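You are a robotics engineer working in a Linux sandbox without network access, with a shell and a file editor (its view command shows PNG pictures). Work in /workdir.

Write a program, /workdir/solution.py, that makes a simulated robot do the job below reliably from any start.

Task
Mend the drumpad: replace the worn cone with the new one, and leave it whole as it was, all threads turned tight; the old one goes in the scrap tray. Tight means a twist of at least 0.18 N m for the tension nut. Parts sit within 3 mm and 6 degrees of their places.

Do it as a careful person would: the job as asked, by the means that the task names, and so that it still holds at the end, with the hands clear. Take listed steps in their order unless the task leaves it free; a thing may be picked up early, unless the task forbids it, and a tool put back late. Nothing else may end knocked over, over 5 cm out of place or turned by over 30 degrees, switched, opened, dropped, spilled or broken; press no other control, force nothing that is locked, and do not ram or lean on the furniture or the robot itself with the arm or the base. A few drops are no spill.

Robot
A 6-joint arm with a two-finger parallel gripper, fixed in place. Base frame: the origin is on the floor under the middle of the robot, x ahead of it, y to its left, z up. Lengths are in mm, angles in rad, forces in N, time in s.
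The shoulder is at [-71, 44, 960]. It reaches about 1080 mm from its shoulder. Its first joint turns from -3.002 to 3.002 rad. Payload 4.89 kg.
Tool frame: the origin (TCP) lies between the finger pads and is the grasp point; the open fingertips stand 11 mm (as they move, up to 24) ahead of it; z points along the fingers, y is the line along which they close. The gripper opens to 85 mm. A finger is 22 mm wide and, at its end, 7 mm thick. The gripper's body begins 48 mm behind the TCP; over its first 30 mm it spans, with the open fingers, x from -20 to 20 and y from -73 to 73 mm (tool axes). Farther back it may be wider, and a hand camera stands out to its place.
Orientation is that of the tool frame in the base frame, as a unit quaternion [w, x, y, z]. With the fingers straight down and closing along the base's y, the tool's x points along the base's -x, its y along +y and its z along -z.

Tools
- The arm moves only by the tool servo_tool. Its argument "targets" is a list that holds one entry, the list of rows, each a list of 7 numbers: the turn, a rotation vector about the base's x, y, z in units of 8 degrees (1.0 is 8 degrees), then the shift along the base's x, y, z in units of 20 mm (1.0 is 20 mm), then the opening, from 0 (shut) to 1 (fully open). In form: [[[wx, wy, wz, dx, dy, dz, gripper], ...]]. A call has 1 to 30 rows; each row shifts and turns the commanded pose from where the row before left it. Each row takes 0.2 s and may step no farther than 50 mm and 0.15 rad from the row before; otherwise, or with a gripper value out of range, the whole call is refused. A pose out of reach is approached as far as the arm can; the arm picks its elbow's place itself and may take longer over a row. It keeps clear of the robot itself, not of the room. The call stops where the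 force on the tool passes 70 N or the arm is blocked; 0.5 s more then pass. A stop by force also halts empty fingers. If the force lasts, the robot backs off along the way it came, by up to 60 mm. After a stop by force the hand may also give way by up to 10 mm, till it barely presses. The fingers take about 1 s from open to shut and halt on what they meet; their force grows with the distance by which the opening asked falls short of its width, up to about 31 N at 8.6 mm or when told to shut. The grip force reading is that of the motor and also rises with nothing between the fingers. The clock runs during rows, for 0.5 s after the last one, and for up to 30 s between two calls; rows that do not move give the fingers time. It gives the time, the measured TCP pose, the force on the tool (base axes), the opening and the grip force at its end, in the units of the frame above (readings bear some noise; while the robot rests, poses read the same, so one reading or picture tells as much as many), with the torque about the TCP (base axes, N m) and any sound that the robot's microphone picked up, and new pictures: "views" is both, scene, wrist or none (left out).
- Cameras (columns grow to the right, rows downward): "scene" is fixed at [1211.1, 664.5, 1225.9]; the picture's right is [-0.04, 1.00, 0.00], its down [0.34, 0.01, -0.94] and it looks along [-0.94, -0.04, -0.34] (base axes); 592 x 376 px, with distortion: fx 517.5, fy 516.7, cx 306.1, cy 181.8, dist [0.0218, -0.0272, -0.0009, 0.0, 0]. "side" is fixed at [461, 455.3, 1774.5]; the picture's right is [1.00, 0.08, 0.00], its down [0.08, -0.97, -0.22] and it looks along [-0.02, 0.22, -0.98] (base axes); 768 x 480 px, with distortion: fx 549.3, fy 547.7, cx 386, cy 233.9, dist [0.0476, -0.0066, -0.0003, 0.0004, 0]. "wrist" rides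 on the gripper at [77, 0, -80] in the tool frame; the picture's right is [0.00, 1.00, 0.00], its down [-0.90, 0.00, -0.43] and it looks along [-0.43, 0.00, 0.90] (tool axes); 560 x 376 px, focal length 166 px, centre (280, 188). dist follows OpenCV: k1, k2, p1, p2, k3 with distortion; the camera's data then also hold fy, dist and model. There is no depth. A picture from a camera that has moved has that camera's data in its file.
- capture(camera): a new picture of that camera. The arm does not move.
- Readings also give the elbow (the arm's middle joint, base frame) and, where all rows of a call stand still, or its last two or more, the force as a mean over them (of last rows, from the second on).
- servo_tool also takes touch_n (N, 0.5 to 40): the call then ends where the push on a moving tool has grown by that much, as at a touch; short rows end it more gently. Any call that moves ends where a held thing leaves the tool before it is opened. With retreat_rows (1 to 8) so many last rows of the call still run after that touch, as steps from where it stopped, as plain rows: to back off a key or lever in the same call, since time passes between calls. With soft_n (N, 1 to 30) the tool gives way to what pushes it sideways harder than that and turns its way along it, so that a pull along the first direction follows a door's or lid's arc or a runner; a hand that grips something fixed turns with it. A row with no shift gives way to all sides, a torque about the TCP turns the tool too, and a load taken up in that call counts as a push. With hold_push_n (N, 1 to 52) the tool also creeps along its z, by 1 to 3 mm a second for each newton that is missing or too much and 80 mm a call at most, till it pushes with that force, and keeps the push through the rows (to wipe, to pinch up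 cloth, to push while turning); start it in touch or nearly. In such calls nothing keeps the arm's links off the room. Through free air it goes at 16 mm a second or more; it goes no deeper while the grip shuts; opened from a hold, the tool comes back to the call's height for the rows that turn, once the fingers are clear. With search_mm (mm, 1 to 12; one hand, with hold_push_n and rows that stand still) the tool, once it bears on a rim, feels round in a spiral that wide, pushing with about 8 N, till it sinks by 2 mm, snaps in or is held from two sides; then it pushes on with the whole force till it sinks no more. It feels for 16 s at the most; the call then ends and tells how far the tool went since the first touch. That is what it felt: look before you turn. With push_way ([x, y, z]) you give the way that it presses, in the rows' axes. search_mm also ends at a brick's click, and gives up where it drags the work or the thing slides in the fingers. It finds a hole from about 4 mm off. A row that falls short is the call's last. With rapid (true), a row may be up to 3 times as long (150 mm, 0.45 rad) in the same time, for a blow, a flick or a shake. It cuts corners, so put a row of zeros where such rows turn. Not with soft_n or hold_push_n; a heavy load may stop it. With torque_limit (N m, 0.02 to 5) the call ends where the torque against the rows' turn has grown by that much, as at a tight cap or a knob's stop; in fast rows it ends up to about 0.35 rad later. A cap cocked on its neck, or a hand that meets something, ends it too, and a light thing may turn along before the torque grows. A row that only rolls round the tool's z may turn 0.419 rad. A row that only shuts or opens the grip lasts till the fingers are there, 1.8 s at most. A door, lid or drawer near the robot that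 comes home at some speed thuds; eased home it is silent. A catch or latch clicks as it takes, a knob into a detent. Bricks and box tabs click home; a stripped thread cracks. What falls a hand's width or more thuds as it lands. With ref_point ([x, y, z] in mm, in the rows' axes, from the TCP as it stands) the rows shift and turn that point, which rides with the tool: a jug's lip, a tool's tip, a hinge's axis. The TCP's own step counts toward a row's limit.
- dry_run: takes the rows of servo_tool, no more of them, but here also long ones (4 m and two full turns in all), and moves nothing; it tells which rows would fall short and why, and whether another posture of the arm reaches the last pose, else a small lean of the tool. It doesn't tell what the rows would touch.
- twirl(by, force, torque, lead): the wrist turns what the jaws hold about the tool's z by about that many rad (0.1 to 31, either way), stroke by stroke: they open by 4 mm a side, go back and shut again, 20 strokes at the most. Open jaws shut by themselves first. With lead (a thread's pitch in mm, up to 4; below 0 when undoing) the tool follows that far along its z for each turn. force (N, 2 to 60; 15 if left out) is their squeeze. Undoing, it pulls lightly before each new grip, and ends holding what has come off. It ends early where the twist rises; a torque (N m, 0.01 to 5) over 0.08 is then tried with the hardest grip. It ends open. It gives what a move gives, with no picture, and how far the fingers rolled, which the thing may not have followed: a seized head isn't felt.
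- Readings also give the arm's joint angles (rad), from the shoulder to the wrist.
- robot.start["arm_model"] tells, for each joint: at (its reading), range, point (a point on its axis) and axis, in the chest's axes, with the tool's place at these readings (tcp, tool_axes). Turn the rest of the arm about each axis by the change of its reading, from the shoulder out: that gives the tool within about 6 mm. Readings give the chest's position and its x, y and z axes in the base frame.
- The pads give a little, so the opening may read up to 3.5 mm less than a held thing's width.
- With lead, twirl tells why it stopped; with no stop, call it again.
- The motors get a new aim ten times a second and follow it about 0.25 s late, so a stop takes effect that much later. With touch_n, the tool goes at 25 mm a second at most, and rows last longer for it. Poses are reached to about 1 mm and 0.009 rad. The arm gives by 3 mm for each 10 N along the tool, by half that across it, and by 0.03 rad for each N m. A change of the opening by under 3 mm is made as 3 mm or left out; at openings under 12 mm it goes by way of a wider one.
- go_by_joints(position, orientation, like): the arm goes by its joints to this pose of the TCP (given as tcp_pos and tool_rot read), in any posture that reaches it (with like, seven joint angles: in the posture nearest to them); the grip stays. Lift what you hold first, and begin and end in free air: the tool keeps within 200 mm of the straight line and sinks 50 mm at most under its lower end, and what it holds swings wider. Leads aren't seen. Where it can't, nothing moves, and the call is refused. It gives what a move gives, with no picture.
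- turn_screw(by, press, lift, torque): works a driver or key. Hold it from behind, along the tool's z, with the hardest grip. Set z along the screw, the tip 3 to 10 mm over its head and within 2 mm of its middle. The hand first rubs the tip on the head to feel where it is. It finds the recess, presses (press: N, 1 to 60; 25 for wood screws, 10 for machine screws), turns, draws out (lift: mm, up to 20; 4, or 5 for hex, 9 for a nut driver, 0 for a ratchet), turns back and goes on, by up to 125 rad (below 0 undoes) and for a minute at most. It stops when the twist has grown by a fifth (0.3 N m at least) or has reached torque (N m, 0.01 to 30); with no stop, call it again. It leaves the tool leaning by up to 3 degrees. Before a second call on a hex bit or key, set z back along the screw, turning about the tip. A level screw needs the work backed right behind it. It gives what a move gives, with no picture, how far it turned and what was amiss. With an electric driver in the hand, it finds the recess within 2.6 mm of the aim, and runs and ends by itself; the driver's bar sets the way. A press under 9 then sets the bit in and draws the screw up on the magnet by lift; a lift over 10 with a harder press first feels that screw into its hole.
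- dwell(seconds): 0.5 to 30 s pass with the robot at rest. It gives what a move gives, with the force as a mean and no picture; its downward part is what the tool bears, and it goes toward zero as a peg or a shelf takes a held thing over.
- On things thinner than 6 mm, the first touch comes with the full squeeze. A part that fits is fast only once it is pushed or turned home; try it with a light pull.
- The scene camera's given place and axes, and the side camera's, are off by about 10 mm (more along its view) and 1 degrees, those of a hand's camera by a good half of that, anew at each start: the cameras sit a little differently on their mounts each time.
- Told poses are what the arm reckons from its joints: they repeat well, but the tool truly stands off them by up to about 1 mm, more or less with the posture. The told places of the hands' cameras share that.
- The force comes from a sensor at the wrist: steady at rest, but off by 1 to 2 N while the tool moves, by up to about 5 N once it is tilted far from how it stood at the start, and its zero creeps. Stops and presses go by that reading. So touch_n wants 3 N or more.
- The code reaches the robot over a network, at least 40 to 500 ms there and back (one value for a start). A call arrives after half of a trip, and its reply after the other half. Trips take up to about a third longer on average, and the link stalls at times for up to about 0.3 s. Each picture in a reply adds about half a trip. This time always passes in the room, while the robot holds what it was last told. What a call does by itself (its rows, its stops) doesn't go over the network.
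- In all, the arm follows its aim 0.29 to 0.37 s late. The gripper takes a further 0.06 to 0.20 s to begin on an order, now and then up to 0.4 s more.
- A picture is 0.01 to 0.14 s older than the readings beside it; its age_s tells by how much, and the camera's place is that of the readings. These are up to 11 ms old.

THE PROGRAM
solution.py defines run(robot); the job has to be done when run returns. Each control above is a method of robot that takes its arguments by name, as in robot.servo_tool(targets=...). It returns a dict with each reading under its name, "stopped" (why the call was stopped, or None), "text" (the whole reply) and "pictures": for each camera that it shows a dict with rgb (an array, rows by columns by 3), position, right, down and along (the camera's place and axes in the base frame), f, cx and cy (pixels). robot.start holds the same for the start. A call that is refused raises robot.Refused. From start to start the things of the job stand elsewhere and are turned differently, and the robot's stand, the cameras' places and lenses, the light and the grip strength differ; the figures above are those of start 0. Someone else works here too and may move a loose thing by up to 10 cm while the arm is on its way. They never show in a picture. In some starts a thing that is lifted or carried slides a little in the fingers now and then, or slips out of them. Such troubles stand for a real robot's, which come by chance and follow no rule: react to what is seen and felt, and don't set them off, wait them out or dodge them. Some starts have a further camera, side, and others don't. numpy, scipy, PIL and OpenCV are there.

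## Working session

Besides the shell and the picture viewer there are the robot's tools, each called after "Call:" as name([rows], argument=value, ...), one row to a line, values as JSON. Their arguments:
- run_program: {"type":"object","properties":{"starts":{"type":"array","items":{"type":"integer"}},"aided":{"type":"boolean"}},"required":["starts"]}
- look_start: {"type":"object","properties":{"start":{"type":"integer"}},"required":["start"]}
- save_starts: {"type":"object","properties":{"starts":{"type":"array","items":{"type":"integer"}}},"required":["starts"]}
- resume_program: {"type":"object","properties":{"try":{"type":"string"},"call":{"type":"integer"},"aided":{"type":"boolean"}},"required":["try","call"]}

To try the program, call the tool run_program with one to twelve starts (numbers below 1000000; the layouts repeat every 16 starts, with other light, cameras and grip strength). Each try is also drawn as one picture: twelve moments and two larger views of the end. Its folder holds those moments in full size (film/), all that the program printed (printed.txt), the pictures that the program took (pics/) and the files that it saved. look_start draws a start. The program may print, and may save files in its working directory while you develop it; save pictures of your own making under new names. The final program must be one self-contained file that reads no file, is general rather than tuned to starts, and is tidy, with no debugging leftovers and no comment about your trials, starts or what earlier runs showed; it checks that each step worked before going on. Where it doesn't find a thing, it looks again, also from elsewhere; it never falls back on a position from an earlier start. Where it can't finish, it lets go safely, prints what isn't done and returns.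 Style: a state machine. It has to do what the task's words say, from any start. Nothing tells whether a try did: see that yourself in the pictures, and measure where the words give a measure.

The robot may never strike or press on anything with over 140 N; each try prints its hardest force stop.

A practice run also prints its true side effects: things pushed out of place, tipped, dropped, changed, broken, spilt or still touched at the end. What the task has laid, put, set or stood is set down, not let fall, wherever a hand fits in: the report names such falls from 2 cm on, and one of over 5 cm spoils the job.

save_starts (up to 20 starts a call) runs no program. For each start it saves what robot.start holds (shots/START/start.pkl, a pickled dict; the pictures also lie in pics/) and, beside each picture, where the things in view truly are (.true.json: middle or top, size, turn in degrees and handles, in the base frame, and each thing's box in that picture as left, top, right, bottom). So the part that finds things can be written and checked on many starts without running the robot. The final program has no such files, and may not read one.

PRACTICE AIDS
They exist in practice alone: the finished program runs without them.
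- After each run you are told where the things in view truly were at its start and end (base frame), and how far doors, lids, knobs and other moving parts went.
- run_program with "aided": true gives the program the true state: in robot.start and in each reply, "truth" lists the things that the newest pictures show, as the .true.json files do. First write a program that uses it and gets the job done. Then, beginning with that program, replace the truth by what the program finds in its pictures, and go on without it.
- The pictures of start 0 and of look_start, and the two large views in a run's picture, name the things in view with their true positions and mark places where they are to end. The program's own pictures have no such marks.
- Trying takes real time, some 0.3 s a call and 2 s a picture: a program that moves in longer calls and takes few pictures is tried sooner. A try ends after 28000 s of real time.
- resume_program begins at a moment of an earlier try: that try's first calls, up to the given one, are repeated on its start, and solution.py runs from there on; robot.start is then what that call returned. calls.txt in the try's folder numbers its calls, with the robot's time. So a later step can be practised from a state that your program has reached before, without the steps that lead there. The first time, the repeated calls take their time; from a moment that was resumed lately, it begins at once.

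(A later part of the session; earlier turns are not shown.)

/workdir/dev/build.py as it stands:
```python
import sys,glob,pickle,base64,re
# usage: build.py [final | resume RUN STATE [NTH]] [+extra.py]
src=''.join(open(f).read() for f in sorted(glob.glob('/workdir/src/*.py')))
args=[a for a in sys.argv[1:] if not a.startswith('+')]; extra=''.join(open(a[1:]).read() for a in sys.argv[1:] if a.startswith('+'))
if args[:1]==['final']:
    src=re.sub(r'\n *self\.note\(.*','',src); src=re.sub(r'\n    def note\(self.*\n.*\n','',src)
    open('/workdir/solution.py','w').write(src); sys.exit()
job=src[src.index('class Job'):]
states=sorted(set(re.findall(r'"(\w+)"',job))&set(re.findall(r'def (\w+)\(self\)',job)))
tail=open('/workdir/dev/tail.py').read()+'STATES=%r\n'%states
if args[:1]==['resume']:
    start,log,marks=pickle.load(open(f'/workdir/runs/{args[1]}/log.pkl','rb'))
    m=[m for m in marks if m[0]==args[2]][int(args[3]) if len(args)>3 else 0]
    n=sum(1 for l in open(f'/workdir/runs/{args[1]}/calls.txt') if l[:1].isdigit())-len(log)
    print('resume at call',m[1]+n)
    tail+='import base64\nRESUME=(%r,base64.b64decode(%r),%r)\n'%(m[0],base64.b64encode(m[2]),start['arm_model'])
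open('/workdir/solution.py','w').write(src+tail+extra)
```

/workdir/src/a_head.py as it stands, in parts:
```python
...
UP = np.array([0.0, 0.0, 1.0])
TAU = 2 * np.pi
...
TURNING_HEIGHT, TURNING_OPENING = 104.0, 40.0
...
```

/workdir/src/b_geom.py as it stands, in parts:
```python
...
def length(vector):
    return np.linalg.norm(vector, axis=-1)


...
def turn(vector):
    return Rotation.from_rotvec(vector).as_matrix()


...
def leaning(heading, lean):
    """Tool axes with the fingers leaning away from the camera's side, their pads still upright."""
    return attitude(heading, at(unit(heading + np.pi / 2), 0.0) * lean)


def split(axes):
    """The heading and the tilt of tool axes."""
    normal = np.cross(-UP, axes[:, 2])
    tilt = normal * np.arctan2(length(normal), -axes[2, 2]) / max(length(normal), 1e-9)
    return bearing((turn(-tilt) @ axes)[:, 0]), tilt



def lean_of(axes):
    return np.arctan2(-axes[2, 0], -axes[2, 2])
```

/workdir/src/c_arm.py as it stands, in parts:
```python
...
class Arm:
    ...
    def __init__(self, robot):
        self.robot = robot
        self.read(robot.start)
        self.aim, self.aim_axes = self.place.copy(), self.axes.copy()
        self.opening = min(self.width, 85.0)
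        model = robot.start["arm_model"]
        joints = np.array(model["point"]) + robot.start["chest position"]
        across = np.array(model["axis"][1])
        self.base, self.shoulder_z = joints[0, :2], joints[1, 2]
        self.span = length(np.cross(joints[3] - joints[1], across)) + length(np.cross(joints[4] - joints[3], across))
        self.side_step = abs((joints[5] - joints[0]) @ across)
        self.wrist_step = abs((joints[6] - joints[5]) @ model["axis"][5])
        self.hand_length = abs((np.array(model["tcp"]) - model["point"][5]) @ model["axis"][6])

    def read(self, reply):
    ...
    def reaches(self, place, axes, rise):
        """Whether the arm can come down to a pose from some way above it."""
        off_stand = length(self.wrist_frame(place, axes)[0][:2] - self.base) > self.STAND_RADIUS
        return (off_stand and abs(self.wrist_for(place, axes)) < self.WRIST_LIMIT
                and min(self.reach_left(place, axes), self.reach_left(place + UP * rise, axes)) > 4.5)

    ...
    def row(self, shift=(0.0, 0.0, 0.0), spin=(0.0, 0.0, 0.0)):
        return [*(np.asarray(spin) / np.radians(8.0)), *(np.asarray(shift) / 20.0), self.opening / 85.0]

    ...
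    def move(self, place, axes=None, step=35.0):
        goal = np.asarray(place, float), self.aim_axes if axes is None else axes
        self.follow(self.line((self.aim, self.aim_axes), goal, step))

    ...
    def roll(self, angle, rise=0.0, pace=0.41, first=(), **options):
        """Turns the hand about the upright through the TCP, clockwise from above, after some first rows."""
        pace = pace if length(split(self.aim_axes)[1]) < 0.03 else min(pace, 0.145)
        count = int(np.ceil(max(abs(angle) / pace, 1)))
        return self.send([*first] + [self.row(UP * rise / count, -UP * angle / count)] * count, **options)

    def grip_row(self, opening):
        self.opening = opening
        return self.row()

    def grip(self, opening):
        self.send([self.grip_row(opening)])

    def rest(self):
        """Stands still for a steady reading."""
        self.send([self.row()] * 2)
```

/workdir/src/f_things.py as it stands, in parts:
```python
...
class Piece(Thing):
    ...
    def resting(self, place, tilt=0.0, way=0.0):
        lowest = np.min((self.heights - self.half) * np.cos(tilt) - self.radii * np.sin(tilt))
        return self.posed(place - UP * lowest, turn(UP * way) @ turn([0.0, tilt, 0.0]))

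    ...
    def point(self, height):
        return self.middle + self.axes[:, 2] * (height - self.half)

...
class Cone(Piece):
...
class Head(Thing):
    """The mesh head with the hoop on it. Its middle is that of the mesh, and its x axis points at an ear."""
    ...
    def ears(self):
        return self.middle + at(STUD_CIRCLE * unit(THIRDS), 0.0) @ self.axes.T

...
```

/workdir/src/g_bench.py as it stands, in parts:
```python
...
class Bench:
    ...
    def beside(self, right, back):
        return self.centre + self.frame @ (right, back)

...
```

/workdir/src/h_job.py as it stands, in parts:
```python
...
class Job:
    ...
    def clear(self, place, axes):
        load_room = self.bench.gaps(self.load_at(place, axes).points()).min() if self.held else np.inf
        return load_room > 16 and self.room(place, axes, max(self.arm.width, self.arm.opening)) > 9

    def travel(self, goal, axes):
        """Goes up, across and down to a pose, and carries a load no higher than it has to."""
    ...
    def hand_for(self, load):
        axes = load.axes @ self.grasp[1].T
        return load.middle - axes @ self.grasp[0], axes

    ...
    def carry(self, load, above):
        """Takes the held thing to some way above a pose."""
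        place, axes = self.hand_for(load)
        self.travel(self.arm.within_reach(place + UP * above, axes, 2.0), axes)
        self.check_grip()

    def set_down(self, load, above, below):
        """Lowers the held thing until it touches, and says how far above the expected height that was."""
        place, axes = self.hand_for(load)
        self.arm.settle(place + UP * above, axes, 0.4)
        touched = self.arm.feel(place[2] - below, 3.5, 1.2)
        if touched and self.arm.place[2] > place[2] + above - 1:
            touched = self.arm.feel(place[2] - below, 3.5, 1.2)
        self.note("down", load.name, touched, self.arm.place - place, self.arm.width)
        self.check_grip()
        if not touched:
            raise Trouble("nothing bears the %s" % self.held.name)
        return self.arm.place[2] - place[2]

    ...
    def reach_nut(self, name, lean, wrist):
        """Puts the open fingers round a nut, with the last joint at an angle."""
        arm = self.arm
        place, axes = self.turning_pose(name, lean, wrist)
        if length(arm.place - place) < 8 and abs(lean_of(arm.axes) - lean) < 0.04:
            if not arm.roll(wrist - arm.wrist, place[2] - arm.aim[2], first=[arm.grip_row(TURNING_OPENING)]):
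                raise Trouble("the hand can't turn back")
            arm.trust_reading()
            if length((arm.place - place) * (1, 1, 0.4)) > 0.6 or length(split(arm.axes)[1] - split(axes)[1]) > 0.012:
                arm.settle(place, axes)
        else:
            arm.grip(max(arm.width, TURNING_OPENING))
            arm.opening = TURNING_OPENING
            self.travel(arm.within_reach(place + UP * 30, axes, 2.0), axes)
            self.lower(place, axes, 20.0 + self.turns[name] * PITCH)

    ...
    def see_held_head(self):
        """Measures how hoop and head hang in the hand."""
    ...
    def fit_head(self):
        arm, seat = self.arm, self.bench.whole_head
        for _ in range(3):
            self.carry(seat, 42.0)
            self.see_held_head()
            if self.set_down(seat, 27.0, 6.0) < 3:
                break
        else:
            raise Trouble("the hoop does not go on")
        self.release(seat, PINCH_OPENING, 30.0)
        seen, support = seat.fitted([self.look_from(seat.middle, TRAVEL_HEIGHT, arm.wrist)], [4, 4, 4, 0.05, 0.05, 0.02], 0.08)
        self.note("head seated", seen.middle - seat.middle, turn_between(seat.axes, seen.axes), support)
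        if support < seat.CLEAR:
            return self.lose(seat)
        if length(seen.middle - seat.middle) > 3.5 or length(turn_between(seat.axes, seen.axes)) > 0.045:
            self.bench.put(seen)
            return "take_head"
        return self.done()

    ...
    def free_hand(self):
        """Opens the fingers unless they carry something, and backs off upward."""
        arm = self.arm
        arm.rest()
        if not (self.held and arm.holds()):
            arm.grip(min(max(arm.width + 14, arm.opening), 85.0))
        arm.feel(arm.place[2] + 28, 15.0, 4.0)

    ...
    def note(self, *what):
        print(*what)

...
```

View /workdir/v/a.png

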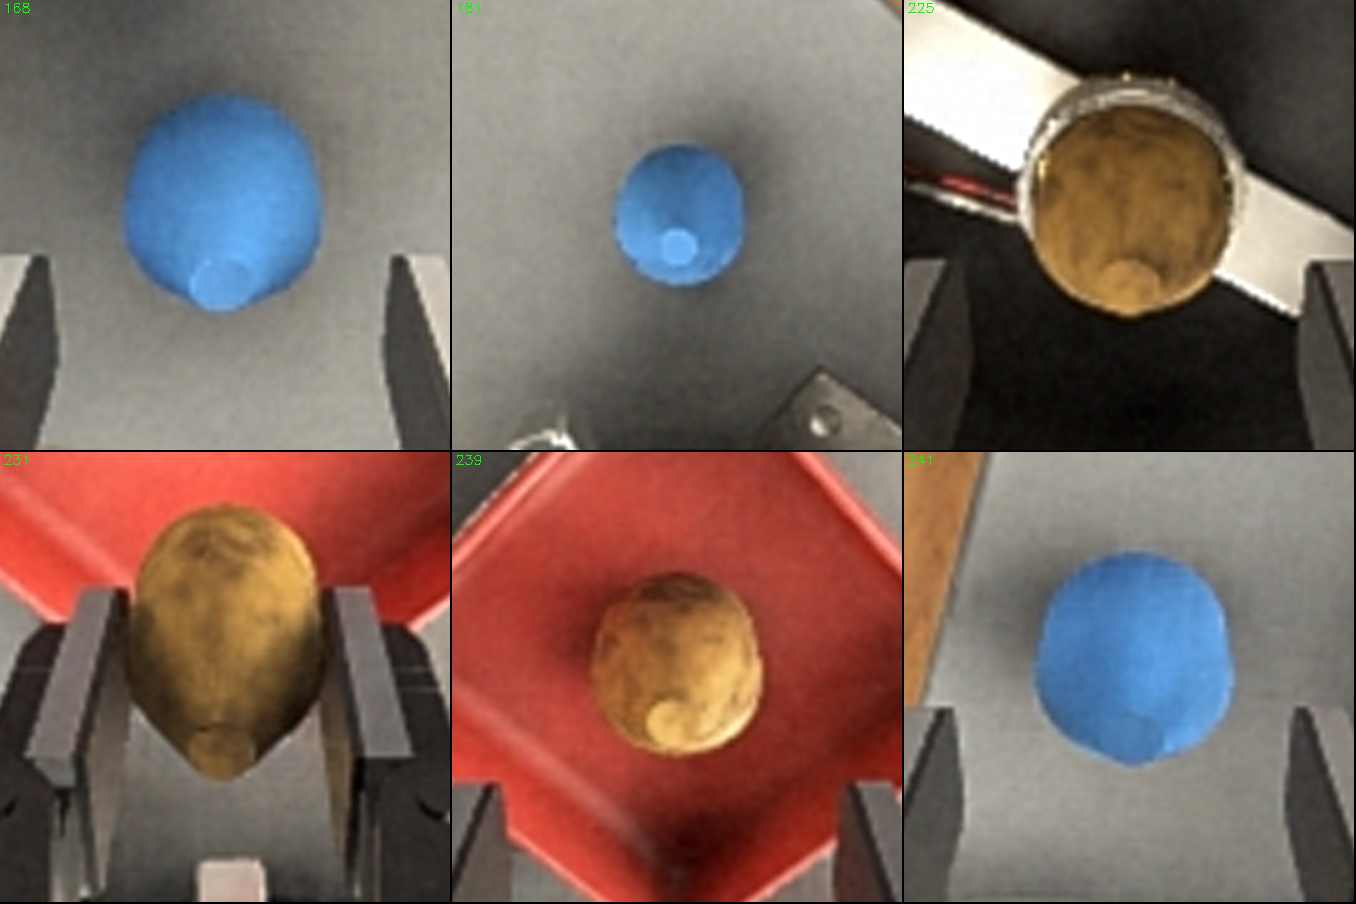

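```bash
cd /workdir && cat > dev/sub.py <<'EOF'
def sub(f,a,b,n=1):
    f='/workdir/src/'+[x for x in __import__('os').listdir('/workdir/src') if x.startswith(f)][0]
    s=open(f).read(); assert s.count(a)==n,(f,a,s.count(a)); open(f,'w').write(s.replace(a,b))
EOF
python - <<'EOF'
exec(open('/workdir/dev/sub.py').read())
sub('c','self.opening / 85.0]','min(self.opening / 85.0, 1.0)]')
sub('c','        self.opening = min(self.width, 85.0)','        self.opening = self.width')
sub('h','''            if not arm.roll(wrist - arm.wrist, place[2] - arm.aim[2], first=[arm.grip_row(TURNING_OPENING)]):
                raise''','''            arm.roll(wrist - arm.wrist, place[2] - arm.aim[2], first=[arm.grip_row(TURNING_OPENING)])
            if arm.stopped:
                raise''')
sub('h','arm.grip(min(max(arm.width + 14, arm.opening), 85.0))','arm.grip(max(arm.width + 14, arm.opening))')
sub('h','''        for _ in range(3):
            self.carry(seat, 42.0)
            self.see_held_head()
            if self.set_down(seat, 27.0, 6.0) < 3:
                break
''','''        for swivel in (0.0, 0.011, -0.011, 0.0, 0.022, -0.022):
            self.carry(seat, 42.0)
            self.see_held_head()
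            ear = seat.ears()[self.pinch[0]]
            if self.set_down(Head("head", ear + turn(UP * swivel) @ (seat.middle - ear), seat.way + swivel), 27.0, 6.0) < 3:
                break
''')
sub('h','''        if touched and self.arm.place[2] > place[2] + above - 1:''','''        if touched and self.arm.place[2] > place[2] + above - 1:''')
EOF
cat > dev/x_drop.py <<'EOF'

def HOOK(job):
    rng=np.random.default_rng(int(abs(job.arm.place.sum())*100)+7)
    arm=job.arm
    job.errands=[("new cone","t_squeeze")]*4+[("new cone","t_drop"),("new cone","t_put")]*2+[("second nut","put_aside")]+[("second nut","t_drop"),("second nut","t_put")]*5
    sq=list(rng.permutation([28.,25.,22.,16.]))+[24.]
    Cone.SQUEEZE=sq.pop(0)
    def truth(name):
        for n,k,o in job.robot.log[::-1]:
            if n=='capture': return [(t['centre'],t['tilt'],t['yaw']) for t in o['truth'] if t['name']==name and (t['centre'][2]<816 or name!='tension nut')]
    f0=job.found
    def found(t):
        job.note('   TRUTH',str(truth(t.name if 'nut' not in t.name else 'tension nut')),(t.middle[:2]-job.bench.centre)@job.bench.frame); return f0(t)
    job.found=found
    def t_squeeze():
        L=job.robot.log; job.note('SQUEEZE',Cone.SQUEEZE,str([(o['width'],o['finger_force'],bool(o['stopped'])) for n,k,o in L[-2:]])); arm.rest(); job.note('   then',arm.width,arm.squeeze)
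        job.errands[0]=("new cone","put_aside"); Cone.SQUEEZE=sq.pop(0); return "put_aside"
    def t_put():
        job.errands[0]=(job.errands[0][0],"put_aside"); return "put_aside"
    def t_drop():
        b=job.bench
        while True:
            xy=b.beside(rng.uniform(-230,170),rng.uniform(-130,70))
            load=job.held.resting(b.point(xy),0.0,rng.uniform(0,TAU)); p,ax=job.hand_for(load)
            up=rng.uniform(35,60)+(60 if length(xy-b.centre)<135 else 0); p=p+UP*up
            if arm.reaches(p,ax,60) and job.clear(p,ax) and (job.held.name!='new cone' or length(xy-b.centre)>135): break
        job.travel(p,ax); t=rng.uniform(0.3,0.7); h=split(ax)[0]; ax2=leaning(h,lean_of(ax)-t)
        if job.clear(p,ax2) and arm.reaches(p,ax2,30): arm.move(p,ax2)
        job.note('DROP',(xy-b.centre)@b.frame,up); arm.grip(50.); del job.errands[0]
        return "recover"
    job.t_squeeze,job.t_drop,job.t_put=t_squeeze,t_drop,t_put
    c0=job.choose
    def choose():
        if not job.errands and not job.missing: return "withdraw"
        return c0()
    job.choose=choose
EOF
python dev/build.py +dev/x_drop.py
```

```text
(no output)
```

Call:
run_program(starts=[80,81,82,83,84,85,86,87,88,89,91,93], aided=true)

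```text
start 80: the program ran to its end; ended at 692 s after 368 calls; force stops 0; side effects: none; picture: runs/017_start80/film.png
truly, at the start (base frame, mm): new cone middle [273.0, 581.0, 758.0], turned 146.0 degrees; mesh head middle [436.0, 717.0, 800.0], turned 45.0 degrees; drum hoop middle [428.0, 725.0, 806.0], turned 45.0 degrees; tension nut middle [365.0, 788.0, 817.0], turned 45.0 degrees; tension nut middle [410.0, 620.0, 817.0], turned 45.0 degrees; tension nut middle [532.0, 743.0, 817.0], turned 45.0 degrees; scrap tray top [411.0, 542.0, 744.0], turned 21.0 degrees; scrap tray middle [411.0, 542.0, 755.0], turned 21.0 degrees
truly, at the end (base frame, mm): new cone middle [482.0, 583.0, 754.0], turned 88.0 degrees; mesh head middle [436.0, 717.0, 800.0], turned 45.0 degrees; drum hoop middle [428.0, 725.0, 806.0], turned 45.0 degrees; tension nut middle [365.0, 788.0, 817.0], turned 45.0 degrees; tension nut middle [410.0, 620.0, 817.0], turned 45.0 degrees; tension nut middle [532.0, 743.0, 817.0], turned 45.0 degrees; scrap tray top [411.0, 542.0, 744.0], turned 21.0 degrees; scrap tray middle [411.0, 542.0, 755.0], turned 21.0 degrees; leaflet middle [252.0, 911.0, 873.0], turned 49.0 degrees
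Trouble in take_piece: the hand has no room at the new cone.
Trouble in take_piece: the fingers met something on their way down.
Trouble in take_piece: the hand has no room at the new cone.
Trouble in take_piece: the fingers met something on their way down.
Trouble in take_piece: the hand has no room at the new cone.
Trouble in take_piece: the fingers met something on their way down.
Trouble in take_piece: the hand has no room at the new cone.
Trouble in take_piece: the hand has no room at the new cone.
Trouble in take_piece: the hand has no room at the new cone.
Trouble in take_piece: the fingers met something on their way down.
Trouble in take_piece: the hand has no room at the new cone.
Trouble in take_piece: the hand has no room at the new cone.
Trouble in take_piece: the hand has no room at the new cone.
Trouble in take_piece: the hand has no room at the new cone.
Trouble in take_piece: the hand has no room at the new cone.
Trouble in take_piece: the hand has no room at the new cone.
Trouble in take_piece: the fingers met something on their way down.
Not done: put aside (new cone); t put (new cone); put aside (second nut); t drop (second nut); t put (second nut); t drop (second nut); t put (second nut); t drop (second nut); t put (second nut); t drop (second nut); t put (second nut); t drop (second nut); t put (second nut)

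start 81: the program ran to its end; ended at 921 s after 491 calls; force stops 0; side effects: none; picture: runs/017_start81/film.png
truly, at the start (base frame, mm): new cone middle [805.0, 384.0, 758.0], turned 97.0 degrees; mesh head middle [865.0, 299.0, 800.0], turned 0.0 degrees; drum hoop middle [865.0, 310.0, 806.0], turned 0.0 degrees; tension nut middle [865.0, 399.0, 817.0], turned 0.0 degrees; tension nut middle [778.0, 249.0, 817.0], turned 0.0 degrees; tension nut middle [952.0, 249.0, 817.0], turned 0.0 degrees; scrap tray top [707.0, 295.0, 744.0], turned -95.0 degrees
truly, at the end (base frame, mm): new cone middle [785.0, 168.0, 758.0], turned -83.0 degrees; mesh head middle [865.0, 299.0, 800.0], turned 0.0 degrees; drum hoop middle [865.0, 310.0, 806.0], turned 0.0 degrees; tension nut middle [865.0, 399.0, 817.0], turned 0.0 degrees; tension nut middle [706.0, 431.0, 751.0], turned 2.0 degrees; tension nut middle [952.0, 249.0, 817.0], turned 0.0 degrees; scrap tray top [707.0, 295.0, 744.0], turned -95.0 degrees; scrap tray middle [707.0, 295.0, 755.0], turned -95.0 degrees; leaflet middle [905.0, 562.0, 873.0], turned 2.0 degrees
Trouble in take_piece: a move ended early: stopped in row 2: the held thing left the tool; the commanded pose is now the measured one.
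Trouble in take_piece: the grip on the new cone reads 28.4 mm.
Trouble in take_piece: the grip on the second nut reads 0.0 mm.
Trouble in take_piece: the grip on the second nut reads 0.0 mm.
Trouble in take_piece: the grip on the second nut reads 0.0 mm.
Trouble in take_piece: the grip on the second nut reads 0.0 mm.
Trouble in take_piece: the grip on the second nut reads 0.0 mm.
Trouble in take_piece: the grip on the second nut reads 0.0 mm.
Trouble in take_piece: the grip on the second nut reads 0.0 mm.
Trouble in take_piece: the grip on the second nut reads 0.0 mm.
Trouble in take_piece: the grip on the second nut reads 0.0 mm.
Trouble in take_piece: the grip on the second nut reads 0.0 mm.
Trouble in take_piece: the grip on the second nut reads 0.0 mm.
Trouble in take_piece: the grip on the second nut reads 0.0 mm.
Trouble in take_piece: the grip on the second nut reads 0.0 mm.
Trouble in take_piece: the grip on the second nut reads 0.0 mm.
Trouble in take_piece: the grip on the second nut reads 0.0 mm.
Not done: put aside (second nut); t put (second nut); t drop (second nut); t put (second nut); t drop (second nut); t put (second nut); t drop (second nut); t put (second nut); t drop (second nut); t put (second nut)

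start 82: the program ran to its end; ended at 767 s after 443 calls; force stops 0; side effects: pad cone on the floor; picture: runs/017_start82/film.png
truly, at the start (base frame, mm): new cone middle [531.0, 594.0, 758.0], turned -108.0 degrees; mesh head middle [400.0, 682.0, 800.0], turned 45.0 degrees; drum hoop middle [392.0, 690.0, 806.0], turned 45.0 degrees; tension nut middle [330.0, 752.0, 817.0], turned 45.0 degrees; tension nut middle [374.0, 585.0, 817.0], turned 45.0 degrees; tension nut middle [497.0, 708.0, 817.0], turned 45.0 degrees; scrap tray top [298.0, 585.0, 744.0], turned -55.0 degrees
truly, at the end (base frame, mm): new cone middle [22.0, 301.0, 14.0], turned 22.0 degrees; mesh head middle [400.0, 682.0, 800.0], turned 45.0 degrees; drum hoop middle [392.0, 690.0, 806.0], turned 45.0 degrees; tension nut middle [330.0, 752.0, 817.0], turned 45.0 degrees; tension nut middle [374.0, 585.0, 817.0], turned 45.0 degrees; tension nut middle [497.0, 708.0, 817.0], turned 45.0 degrees; scrap tray top [298.0, 585.0, 744.0], turned -55.0 degrees; leaflet middle [195.0, 833.0, 873.0], turned 45.0 degrees; scrap tray middle [298.0, 585.0, 755.0], turned -55.0 degrees
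Trouble in take_piece: the grip on the new cone reads 23.9 mm.
Trouble in take_piece: the grip on the new cone reads 24.4 mm.
Trouble in take_piece: the grip on the new cone reads 24.4 mm.
Trouble in take_piece: the grip on the new cone reads 24.4 mm.
Trouble in take_piece: the grip on the new cone reads 24.4 mm.
Trouble in take_piece: the grip on the new cone reads 23.9 mm.
Trouble in search: the new cone is nowhere to be seen.
Trouble in search: the new cone is nowhere to be seen.
Trouble in search: the new cone is nowhere to be seen.
Trouble in search: the new cone is nowhere to be seen.
Trouble in search: the new cone is nowhere to be seen.
Trouble in search: the new cone is nowhere to be seen.
Trouble in search: the new cone is nowhere to be seen.
Trouble in search: the new cone is nowhere to be seen.
Trouble in search: the new cone is nowhere to be seen.
Trouble in search: the new cone is nowhere to be seen.
Trouble in search: the new cone is nowhere to be seen.
Not done: t put (new cone); put aside (second nut); t drop (second nut); t put (second nut); t drop (second nut); t put (second nut); t drop (second nut); t put (second nut); t drop (second nut); t put (second nut); t drop (second nut); t put (second nut)

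start 83: the program ran to its end; ended at 935 s after 518 calls; force stops 0; side effects: none; picture: runs/017_start83/film.png
truly, at the start (base frame, mm): new cone middle [182.0, 789.0, 758.0], turned 122.0 degrees; mesh head middle [365.0, 788.0, 800.0], turned 45.0 degrees; drum hoop middle [357.0, 796.0, 806.0], turned 45.0 degrees; tension nut middle [294.0, 858.0, 817.0], turned 45.0 degrees; tension nut middle [339.0, 691.0, 817.0], turned 45.0 degrees; tension nut middle [461.0, 814.0, 817.0], turned 45.0 degrees; scrap tray top [276.0, 625.0, 744.0], turned 171.0 degrees
truly, at the end (base frame, mm): new cone middle [194.0, 718.0, 758.0], turned 34.0 degrees; mesh head middle [365.0, 788.0, 800.0], turned 45.0 degrees; drum hoop middle [357.0, 796.0, 806.0], turned 45.0 degrees; tension nut middle [294.0, 858.0, 817.0], turned 45.0 degrees; tension nut middle [431.0, 753.0, 818.0], turned 46.0 degrees; tension nut middle [461.0, 814.0, 817.0], turned 45.0 degrees; scrap tray top [276.0, 625.0, 744.0], turned 171.0 degrees; scrap tray middle [276.0, 625.0, 755.0], turned 171.0 degrees; leaflet middle [138.0, 952.0, 873.0], turned 48.0 degrees
Trouble in take_piece: the grip on the second nut reads 0.0 mm.
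Trouble in take_piece: the grip on the second nut reads 0.0 mm.
Trouble in take_piece: the grip on the second nut reads 0.0 mm.
Trouble in take_piece: the grip on the second nut reads 0.0 mm.
Trouble in take_piece: the grip on the second nut reads 0.0 mm.
Trouble in take_piece: the grip on the second nut reads 0.0 mm.
Trouble in take_piece: the grip on the second nut reads 0.0 mm.
Trouble in take_piece: the grip on the second nut reads 0.0 mm.
Trouble in take_piece: the grip on the second nut reads 0.0 mm.
Trouble in take_piece: the grip on the second nut reads 0.0 mm.
Trouble in take_piece: the grip on the second nut reads 0.0 mm.
Trouble in take_piece: the grip on the second nut reads 0.0 mm.
Trouble in take_piece: the grip on the second nut reads 0.0 mm.
Trouble in take_piece: the grip on the second nut reads 0.0 mm.
Trouble in take_piece: the grip on the second nut reads 0.0 mm.
Trouble in take_piece: the grip on the second nut reads 0.0 mm.
Trouble in take_piece: the grip on the second nut reads 0.0 mm.
Not done: put aside (second nut); t put (second nut); t drop (second nut); t put (second nut); t drop (second nut); t put (second nut); t drop (second nut); t put (second nut); t drop (second nut); t put (second nut)

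start 84: the program ran to its end; ended at 714 s after 377 calls; force stops 0; side effects: none; picture: runs/017_start84/film.png
truly, at the start (base frame, mm): new cone middle [94.0, 673.0, 758.0], turned 68.0 degrees; mesh head middle [330.0, 752.0, 800.0], turned 45.0 degrees; drum hoop middle [322.0, 760.0, 806.0], turned 45.0 degrees; tension nut middle [259.0, 823.0, 817.0], turned 45.0 degrees; tension nut middle [304.0, 656.0, 817.0], turned 45.0 degrees; tension nut middle [426.0, 778.0, 817.0], turned 45.0 degrees; scrap tray top [231.0, 645.0, 744.0], turned 12.0 degrees; scrap tray middle [231.0, 645.0, 755.0], turned 12.0 degrees
truly, at the end (base frame, mm): new cone middle [259.0, 548.0, 762.0], turned 27.0 degrees; mesh head middle [330.0, 752.0, 800.0], turned 45.0 degrees; drum hoop middle [322.0, 760.0, 806.0], turned 45.0 degrees; tension nut middle [259.0, 823.0, 817.0], turned 45.0 degrees; tension nut middle [304.0, 656.0, 817.0], turned 45.0 degrees; tension nut middle [426.0, 778.0, 817.0], turned 45.0 degrees; scrap tray top [251.0, 577.0, 744.0], turned 12.0 degrees; scrap tray middle [251.0, 577.0, 755.0], turned 12.0 degrees; leaflet middle [118.0, 922.0, 873.0], turned 44.0 degrees
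Trouble in take_piece: the fingers met something on their way down.
Trouble in take_piece: the fingers met something on their way down.
Trouble in take_piece: the fingers met something on their way down.
Trouble in take_piece: the fingers met something on their way down.
Trouble in take_piece: the fingers met something on their way down.
Trouble in take_piece: the fingers met something on their way down.
Trouble in take_piece: the fingers met something on their way down.
Trouble in take_piece: the fingers met something on their way down.
Trouble in take_piece: the fingers met something on their way down.
Trouble in take_piece: the fingers met something on their way down.
Trouble in take_piece: the fingers met something on their way down.
Trouble in take_piece: the fingers met something on their way down.
Trouble in take_piece: the fingers met something on their way down.
Trouble in take_piece: the fingers met something on their way down.
Trouble in take_piece: the fingers met something on their way down.
Trouble in take_piece: the fingers met something on their way down.
Trouble in take_piece: the fingers met something on their way down.
Not done: t drop (new cone); t put (new cone); put aside (second nut); t drop (second nut); t put (second nut); t drop (second nut); t put (second nut); t drop (second nut); t put (second nut); t drop (second nut); t put (second nut); t drop (second nut); t put (second nut)

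start 85: the program ran to its end; ended at 1554 s after 712 calls; force stops 0; side effects: none; picture: runs/017_start85/film.png
truly, at the start (base frame, mm): new cone middle [105.0, 609.0, 758.0], turned 37.0 degrees; mesh head middle [294.0, 717.0, 800.0], turned 45.0 degrees; drum hoop middle [286.0, 725.0, 806.0], turned 45.0 degrees; tension nut middle [223.0, 788.0, 817.0], turned 45.0 degrees; tension nut middle [268.0, 620.0, 817.0], turned 45.0 degrees; tension nut middle [391.0, 743.0, 817.0], turned 45.0 degrees; scrap tray top [224.0, 548.0, 744.0], turned 139.0 degrees
truly, at the end (base frame, mm): new cone middle [284.0, 555.0, 788.0], turned 152.0 degrees; mesh head middle [294.0, 717.0, 800.0], turned 45.0 degrees; drum hoop middle [286.0, 725.0, 806.0], turned 45.0 degrees; tension nut middle [223.0, 788.0, 817.0], turned 45.0 degrees; tension nut middle [268.0, 620.0, 817.0], turned 45.0 degrees; tension nut middle [391.0, 743.0, 817.0], turned 45.0 degrees; scrap tray top [224.0, 548.0, 744.0], turned 139.0 degrees; scrap tray middle [224.0, 548.0, 755.0], turned 139.0 degrees; leaflet middle [96.0, 892.0, 873.0], turned 49.0 degrees
Trouble in take_piece: a move ended early: stopped in row 1: the held thing left the tool; the commanded pose is now the measured one.
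Trouble in take_piece: the grip on the new cone reads 24.4 mm.
Trouble in take_piece: the grip on the new cone reads 24.4 mm.
Trouble in take_piece: the grip on the new cone reads 24.4 mm.
Trouble in take_piece: the grip on the new cone reads 24.4 mm.
Trouble in take_piece: the grip on the new cone reads 24.4 mm.
Trouble in take_piece: the grip on the new cone reads 24.4 mm.
Trouble in search: the new cone is nowhere to be seen.
Trouble in search: the new cone is nowhere to be seen.
Trouble in search: the new cone is nowhere to be seen.
Trouble in search: the new cone is nowhere to be seen.
Trouble in search: the new cone is nowhere to be seen.
Trouble in search: the new cone is nowhere to be seen.
Trouble in search: the new cone is nowhere to be seen.
Trouble in search: the new cone is nowhere to be seen.
Trouble in search: the new cone is nowhere to be seen.
Trouble in search: the new cone is nowhere to be seen.
Not done: t put (new cone); put aside (second nut); t drop (second nut); t put (second nut); t drop (second nut); t put (second nut); t drop (second nut); t put (second nut); t drop (second nut); t put (second nut); t drop (second nut); t put (second nut)

start 86: the program ran to its end; ended at 701 s after 376 calls; force stops 0; side effects: none; picture: runs/017_start86/film.png
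truly, at the start (base frame, mm): new cone middle [113.0, 553.0, 758.0], turned 103.0 degrees; mesh head middle [294.0, 717.0, 800.0], turned 45.0 degrees; drum hoop middle [286.0, 725.0, 806.0], turned 45.0 degrees; tension nut middle [223.0, 788.0, 817.0], turned 45.0 degrees; tension nut middle [268.0, 620.0, 817.0], turned 45.0 degrees; tension nut middle [391.0, 743.0, 817.0], turned 45.0 degrees; scrap tray top [263.0, 534.0, 744.0], turned -53.0 degrees; scrap tray middle [263.0, 534.0, 755.0], turned -53.0 degrees
truly, at the end (base frame, mm): new cone middle [384.0, 577.0, 754.0], turned 83.0 degrees; mesh head middle [294.0, 717.0, 800.0], turned 45.0 degrees; drum hoop middle [286.0, 725.0, 806.0], turned 45.0 degrees; tension nut middle [223.0, 788.0, 817.0], turned 45.0 degrees; tension nut middle [268.0, 620.0, 817.0], turned 45.0 degrees; tension nut middle [391.0, 743.0, 817.0], turned 45.0 degrees; scrap tray top [263.0, 534.0, 744.0], turned -53.0 degrees; scrap tray middle [263.0, 534.0, 755.0], turned -53.0 degrees; leaflet middle [111.0, 882.0, 873.0], turned 42.0 degrees
Trouble in take_piece: the fingers met something on their way down.
Trouble in take_piece: the fingers met something on their way down.
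Trouble in take_piece: the fingers met something on their way down.
Trouble in take_piece: the fingers met something on their way down.
Trouble in take_piece: the fingers met something on their way down.
Trouble in take_piece: the fingers met something on their way down.
Trouble in take_piece: the fingers met something on their way down.
Trouble in take_piece: the fingers met something on their way down.
Trouble in take_piece: the fingers met something on their way down.
Trouble in take_piece: the fingers met something on their way down.
Trouble in take_piece: the fingers met something on their way down.
Trouble in take_piece: the fingers met something on their way down.
Trouble in take_piece: the fingers met something on their way down.
Trouble in take_piece: the fingers met something on their way down.
Trouble in take_piece: the fingers met something on their way down.
Trouble in take_piece: the fingers met something on their way down.
Trouble in take_piece: the fingers met something on their way down.
Not done: put aside (new cone); t put (new cone); t drop (new cone); t put (new cone); put aside (second nut); t drop (second nut); t put (second nut); t drop (second nut); t put (second nut); t drop (second nut); t put (second nut); t drop (second nut); t put (second nut); t drop (second nut); t put (second nut)

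start 87: the program ran to its end; ended at 622 s after 341 calls; force stops 0; side effects: none; picture: runs/017_start87/film.png
truly, at the start (base frame, mm): new cone middle [242.0, 654.0, 758.0], turned 168.0 degrees; mesh head middle [365.0, 788.0, 800.0], turned 45.0 degrees; drum hoop middle [357.0, 796.0, 806.0], turned 45.0 degrees; tension nut middle [294.0, 858.0, 817.0], turned 45.0 degrees; tension nut middle [339.0, 691.0, 817.0], turned 45.0 degrees; tension nut middle [461.0, 814.0, 817.0], turned 45.0 degrees; scrap tray top [372.0, 638.0, 744.0], turned -51.0 degrees; scrap tray middle [372.0, 638.0, 755.0], turned -51.0 degrees
truly, at the end (base frame, mm): new cone middle [243.0, 655.0, 758.0], turned -179.0 degrees; mesh head middle [365.0, 788.0, 800.0], turned 45.0 degrees; drum hoop middle [357.0, 796.0, 806.0], turned 45.0 degrees; tension nut middle [294.0, 858.0, 817.0], turned 45.0 degrees; tension nut middle [339.0, 691.0, 817.0], turned 45.0 degrees; tension nut middle [461.0, 814.0, 817.0], turned 45.0 degrees; scrap tray top [372.0, 638.0, 744.0], turned -51.0 degrees; scrap tray middle [372.0, 638.0, 755.0], turned -51.0 degrees; leaflet middle [183.0, 932.0, 873.0], turned 46.0 degrees
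Trouble in take_piece: the grip on the new cone reads 24.4 mm.
Trouble in take_piece: the grip on the new cone reads 23.5 mm.
Trouble in take_piece: the grip on the new cone reads 23.5 mm.
Trouble in take_piece: the grip on the new cone reads 23.5 mm.
Trouble in take_piece: the grip on the new cone reads 23.5 mm.
Trouble in take_piece: the grip on the new cone reads 23.5 mm.
Trouble in take_piece: the grip on the new cone reads 23.5 mm.
Trouble in take_piece: the grip on the new cone reads 23.5 mm.
Trouble in take_piece: the grip on the new cone reads 23.5 mm.
Trouble in take_piece: the grip on the new cone reads 23.5 mm.
Trouble in take_piece: the grip on the new cone reads 23.5 mm.
Trouble in take_piece: the grip on the new cone reads 23.5 mm.
Trouble in take_piece: the grip on the new cone reads 24.4 mm.
Trouble in take_piece: the grip on the new cone reads 23.5 mm.
Trouble in take_piece: the grip on the new cone reads 23.5 mm.
Trouble in take_piece: the grip on the new cone reads 23.5 mm.
Trouble in take_piece: the grip on the new cone reads 23.5 mm.
Not done: t squeeze (new cone); t drop (new cone); t put (new cone); t drop (new cone); t put (new cone); put aside (second nut); t drop (second nut); t put (second nut); t drop (second nut); t put (second nut); t drop (second nut); t put (second nut); t drop (second nut); t put (second nut); t drop (second nut); t put (second nut)

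start 88: the program ran to its end; ended at 556 s after 303 calls; force stops 0; side effects: none; picture: runs/017_start88/film.png
truly, at the start (base frame, mm): new cone middle [296.0, 629.0, 758.0], turned 159.0 degrees; mesh head middle [436.0, 646.0, 800.0], turned 45.0 degrees; drum hoop middle [428.0, 654.0, 806.0], turned 45.0 degrees; tension nut middle [365.0, 717.0, 817.0], turned 45.0 degrees; tension nut middle [410.0, 550.0, 817.0], turned 45.0 degrees; tension nut middle [532.0, 672.0, 817.0], turned 45.0 degrees; scrap tray top [404.0, 473.0, 744.0], turned -104.0 degrees; leaflet middle [221.0, 794.0, 873.0], turned 44.0 degrees; scrap tray middle [404.0, 473.0, 755.0], turned -104.0 degrees
truly, at the end (base frame, mm): new cone middle [295.0, 629.0, 758.0], turned 162.0 degrees; mesh head middle [436.0, 646.0, 800.0], turned 45.0 degrees; drum hoop middle [428.0, 654.0, 806.0], turned 45.0 degrees; tension nut middle [365.0, 717.0, 817.0], turned 45.0 degrees; tension nut middle [410.0, 550.0, 817.0], turned 45.0 degrees; tension nut middle [532.0, 672.0, 817.0], turned 45.0 degrees; scrap tray top [404.0, 473.0, 744.0], turned -104.0 degrees; leaflet middle [221.0, 794.0, 873.0], turned 44.0 degrees; scrap tray middle [404.0, 473.0, 755.0], turned -104.0 degrees
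Trouble in take_piece: the grip on the new cone reads 24.4 mm.
Trouble in take_piece: the grip on the new cone reads 24.4 mm.
Trouble in take_piece: the grip on the new cone reads 24.4 mm.
Trouble in take_piece: the grip on the new cone reads 24.4 mm.
Trouble in take_piece: the grip on the new cone reads 24.1 mm.
Trouble in take_piece: the grip on the new cone reads 24.4 mm.
Trouble in take_piece: the grip on the new cone reads 24.4 mm.
Trouble in take_piece: the grip on the new cone reads 24.4 mm.
Trouble in take_piece: the grip on the new cone reads 24.4 mm.
Trouble in take_piece: the grip on the new cone reads 24.4 mm.
Trouble in take_piece: the grip on the new cone reads 24.4 mm.
Trouble in take_piece: the grip on the new cone reads 24.4 mm.
Trouble in take_piece: the grip on the new cone reads 24.4 mm.
Trouble in take_piece: the grip on the new cone reads 24.4 mm.
Trouble in take_piece: the grip on the new cone reads 24.4 mm.
Trouble in take_piece: the grip on the new cone reads 24.4 mm.
Trouble in take_piece: the grip on the new cone reads 24.4 mm.
Not done: t squeeze (new cone); t squeeze (new cone); t squeeze (new cone); t squeeze (new cone); t drop (new cone); t put (new cone); t drop (new cone); t put (new cone); put aside (second nut); t drop (second nut); t put (second nut); t drop (second nut); t put (second nut); t drop (second nut); t put (second nut); t drop (second nut); t put (second nut); t drop (second nut); t put (second nut)

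start 89: the program ran to its end; ended at 1167 s after 574 calls; force stops 0; side effects: pad nut2 on the floor; picture: runs/017_start89/film.png
truly, at the start (base frame, mm): new cone middle [245.0, 582.0, 758.0], turned -89.0 degrees; mesh head middle [435.0, 717.0, 800.0], turned 45.0 degrees; drum hoop middle [427.0, 725.0, 806.0], turned 45.0 degrees; tension nut middle [365.0, 788.0, 817.0], turned 45.0 degrees; tension nut middle [410.0, 620.0, 817.0], turned 45.0 degrees; tension nut middle [532.0, 743.0, 817.0], turned 45.0 degrees; scrap tray top [374.0, 482.0, 744.0], turned 40.0 degrees
truly, at the end (base frame, mm): new cone middle [295.0, 667.0, 758.0], turned 22.0 degrees; mesh head middle [435.0, 717.0, 800.0], turned 45.0 degrees; drum hoop middle [427.0, 725.0, 806.0], turned 45.0 degrees; tension nut middle [365.0, 788.0, 817.0], turned 45.0 degrees; tension nut middle [883.0, 772.0, 11.0], turned -49.0 degrees; tension nut middle [532.0, 743.0, 817.0], turned 45.0 degrees; scrap tray top [374.0, 482.0, 744.0], turned 40.0 degrees; leaflet middle [199.0, 861.0, 873.0], turned 40.0 degrees; scrap tray middle [374.0, 482.0, 755.0], turned 40.0 degrees
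Trouble in take_piece: a move ended early: stopped in row 1: the held thing left the tool; the commanded pose is now the measured one.
Trouble in take_piece: the grip on the new cone reads 24.3 mm.
Trouble in take_piece: the grip on the new cone reads 24.3 mm.
Trouble in take_piece: the grip on the second nut reads 0.0 mm.
Trouble in take_piece: the grip on the second nut reads 0.0 mm.
Trouble in take_piece: the grip on the second nut reads 0.0 mm.
Trouble in take_piece: the grip on the second nut reads 0.0 mm.
Trouble in take_piece: the grip on the second nut reads 0.0 mm.
Trouble in take_piece: the grip on the second nut reads 0.0 mm.
Trouble in take_piece: the grip on the second nut reads 0.0 mm.
Trouble in take_piece: the grip on the second nut reads 0.0 mm.
Trouble in take_piece: the grip on the second nut reads 0.0 mm.
Trouble in take_piece: the grip on the second nut reads 0.0 mm.
Trouble in take_piece: the grip on the second nut reads 0.0 mm.
Trouble in take_piece: the grip on the second nut reads 0.0 mm.
Trouble in take_piece: the grip on the second nut reads 0.0 mm.
Trouble in take_piece: the grip on the second nut reads 0.0 mm.
Not done: put aside (second nut); t put (second nut); t drop (second nut); t put (second nut); t drop (second nut); t put (second nut); t drop (second nut); t put (second nut)

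start 91: the program ran to its end; ended at 1168 s after 588 calls; force stops 0; side effects: none; picture: runs/017_start91/film.png
truly, at the start (base frame, mm): new cone middle [183.0, 721.0, 758.0], turned -37.0 degrees; mesh head middle [294.0, 717.0, 800.0], turned 45.0 degrees; drum hoop middle [286.0, 725.0, 806.0], turned 45.0 degrees; tension nut middle [223.0, 788.0, 817.0], turned 45.0 degrees; tension nut middle [268.0, 620.0, 817.0], turned 45.0 degrees; tension nut middle [391.0, 743.0, 817.0], turned 45.0 degrees; scrap tray top [182.0, 571.0, 744.0], turned -146.0 degrees
truly, at the end (base frame, mm): new cone middle [125.0, 668.0, 758.0], turned -49.0 degrees; mesh head middle [294.0, 717.0, 800.0], turned 45.0 degrees; drum hoop middle [286.0, 725.0, 806.0], turned 45.0 degrees; tension nut middle [223.0, 788.0, 817.0], turned 45.0 degrees; tension nut middle [335.0, 539.0, 753.0], turned -150.0 degrees; tension nut middle [391.0, 743.0, 817.0], turned 45.0 degrees; scrap tray top [182.0, 571.0, 744.0], turned -146.0 degrees; scrap tray middle [182.0, 571.0, 755.0], turned -146.0 degrees; leaflet middle [58.0, 836.0, 873.0], turned 46.0 degrees
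Trouble in take_piece: the grip on the new cone reads 24.4 mm.
Trouble in take_piece: the fingers met something on their way down.
Trouble in take_piece: the grip on the second nut reads 0.0 mm.
Trouble in take_piece: the grip on the second nut reads 0.0 mm.
Trouble in take_piece: the grip on the second nut reads 0.0 mm.
Trouble in take_piece: the grip on the second nut reads 0.0 mm.
Trouble in take_piece: the grip on the second nut reads 0.0 mm.
Trouble in take_piece: the grip on the second nut reads 0.0 mm.
Trouble in take_piece: the grip on the second nut reads 0.0 mm.
Trouble in take_piece: the grip on the second nut reads 0.0 mm.
Trouble in take_piece: the grip on the second nut reads 0.0 mm.
Trouble in take_piece: the grip on the second nut reads 0.0 mm.
Trouble in take_piece: the grip on the second nut reads 0.0 mm.
Trouble in take_piece: the grip on the second nut reads 0.0 mm.
Trouble in take_piece: the grip on the second nut reads 0.0 mm.
Trouble in take_piece: the grip on the second nut reads 0.0 mm.
Trouble in take_piece: the grip on the second nut reads 0.0 mm.
Not done: put aside (second nut); t put (second nut); t drop (second nut); t put (second nut); t drop (second nut); t put (second nut); t drop (second nut); t put (second nut)

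start 93: the program ran to its end; ended at 1261 s after 694 calls; force stops 0; side effects: none; picture: runs/017_start93/film.png
truly, at the start (base frame, mm): new cone middle [428.0, 538.0, 758.0], turned 43.0 degrees; mesh head middle [400.0, 682.0, 800.0], turned 45.0 degrees; drum hoop middle [392.0, 690.0, 806.0], turned 45.0 degrees; tension nut middle [329.0, 752.0, 817.0], turned 45.0 degrees; tension nut middle [374.0, 585.0, 817.0], turned 45.0 degrees; tension nut middle [497.0, 708.0, 817.0], turned 45.0 degrees; scrap tray top [267.0, 567.0, 744.0], turned 63.0 degrees; leaflet middle [185.0, 784.0, 873.0], turned 45.0 degrees; scrap tray middle [267.0, 567.0, 755.0], turned 63.0 degrees
truly, at the end (base frame, mm): new cone middle [500.0, 783.0, 758.0], turned 5.0 degrees; mesh head middle [400.0, 682.0, 800.0], turned 45.0 degrees; drum hoop middle [392.0, 690.0, 806.0], turned 45.0 degrees; tension nut middle [329.0, 752.0, 817.0], turned 45.0 degrees; tension nut middle [262.0, 705.0, 756.0], turned 37.0 degrees; tension nut middle [497.0, 708.0, 817.0], turned 45.0 degrees; scrap tray top [273.0, 565.0, 744.0], turned 65.0 degrees; leaflet middle [185.0, 784.0, 873.0], turned 45.0 degrees; scrap tray middle [273.0, 565.0, 755.0], turned 65.0 degrees
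Trouble in take_piece: the grip on the new cone reads 23.9 mm.
Trouble in take_piece: the grip on the new cone reads 23.9 mm.
Trouble in take_piece: the grip on the new cone reads 23.9 mm.
Trouble in take_piece: the grip on the new cone reads 23.9 mm.
Trouble in take_piece: the grip on the new cone reads 23.9 mm.
Trouble in take_piece: the grip on the new cone reads 23.6 mm.
Trouble in take_piece: the grip on the new cone reads 23.6 mm.
Trouble in take_piece: the grip on the second nut reads 0.0 mm.
Trouble in take_piece: the grip on the second nut reads 0.0 mm.
Trouble in take_piece: the grip on the second nut reads 0.0 mm.
Trouble in take_piece: the grip on the second nut reads 0.0 mm.
Trouble in take_piece: the grip on the second nut reads 0.0 mm.
Trouble in take_piece: the grip on the second nut reads 0.0 mm.
Trouble in take_piece: the grip on the second nut reads 0.0 mm.
Trouble in take_piece: the grip on the second nut reads 0.0 mm.
Trouble in take_piece: the grip on the second nut reads 0.0 mm.
Trouble in take_piece: the hand has no room at the second nut.
Not done: put aside (second nut); t put (second nut)
```

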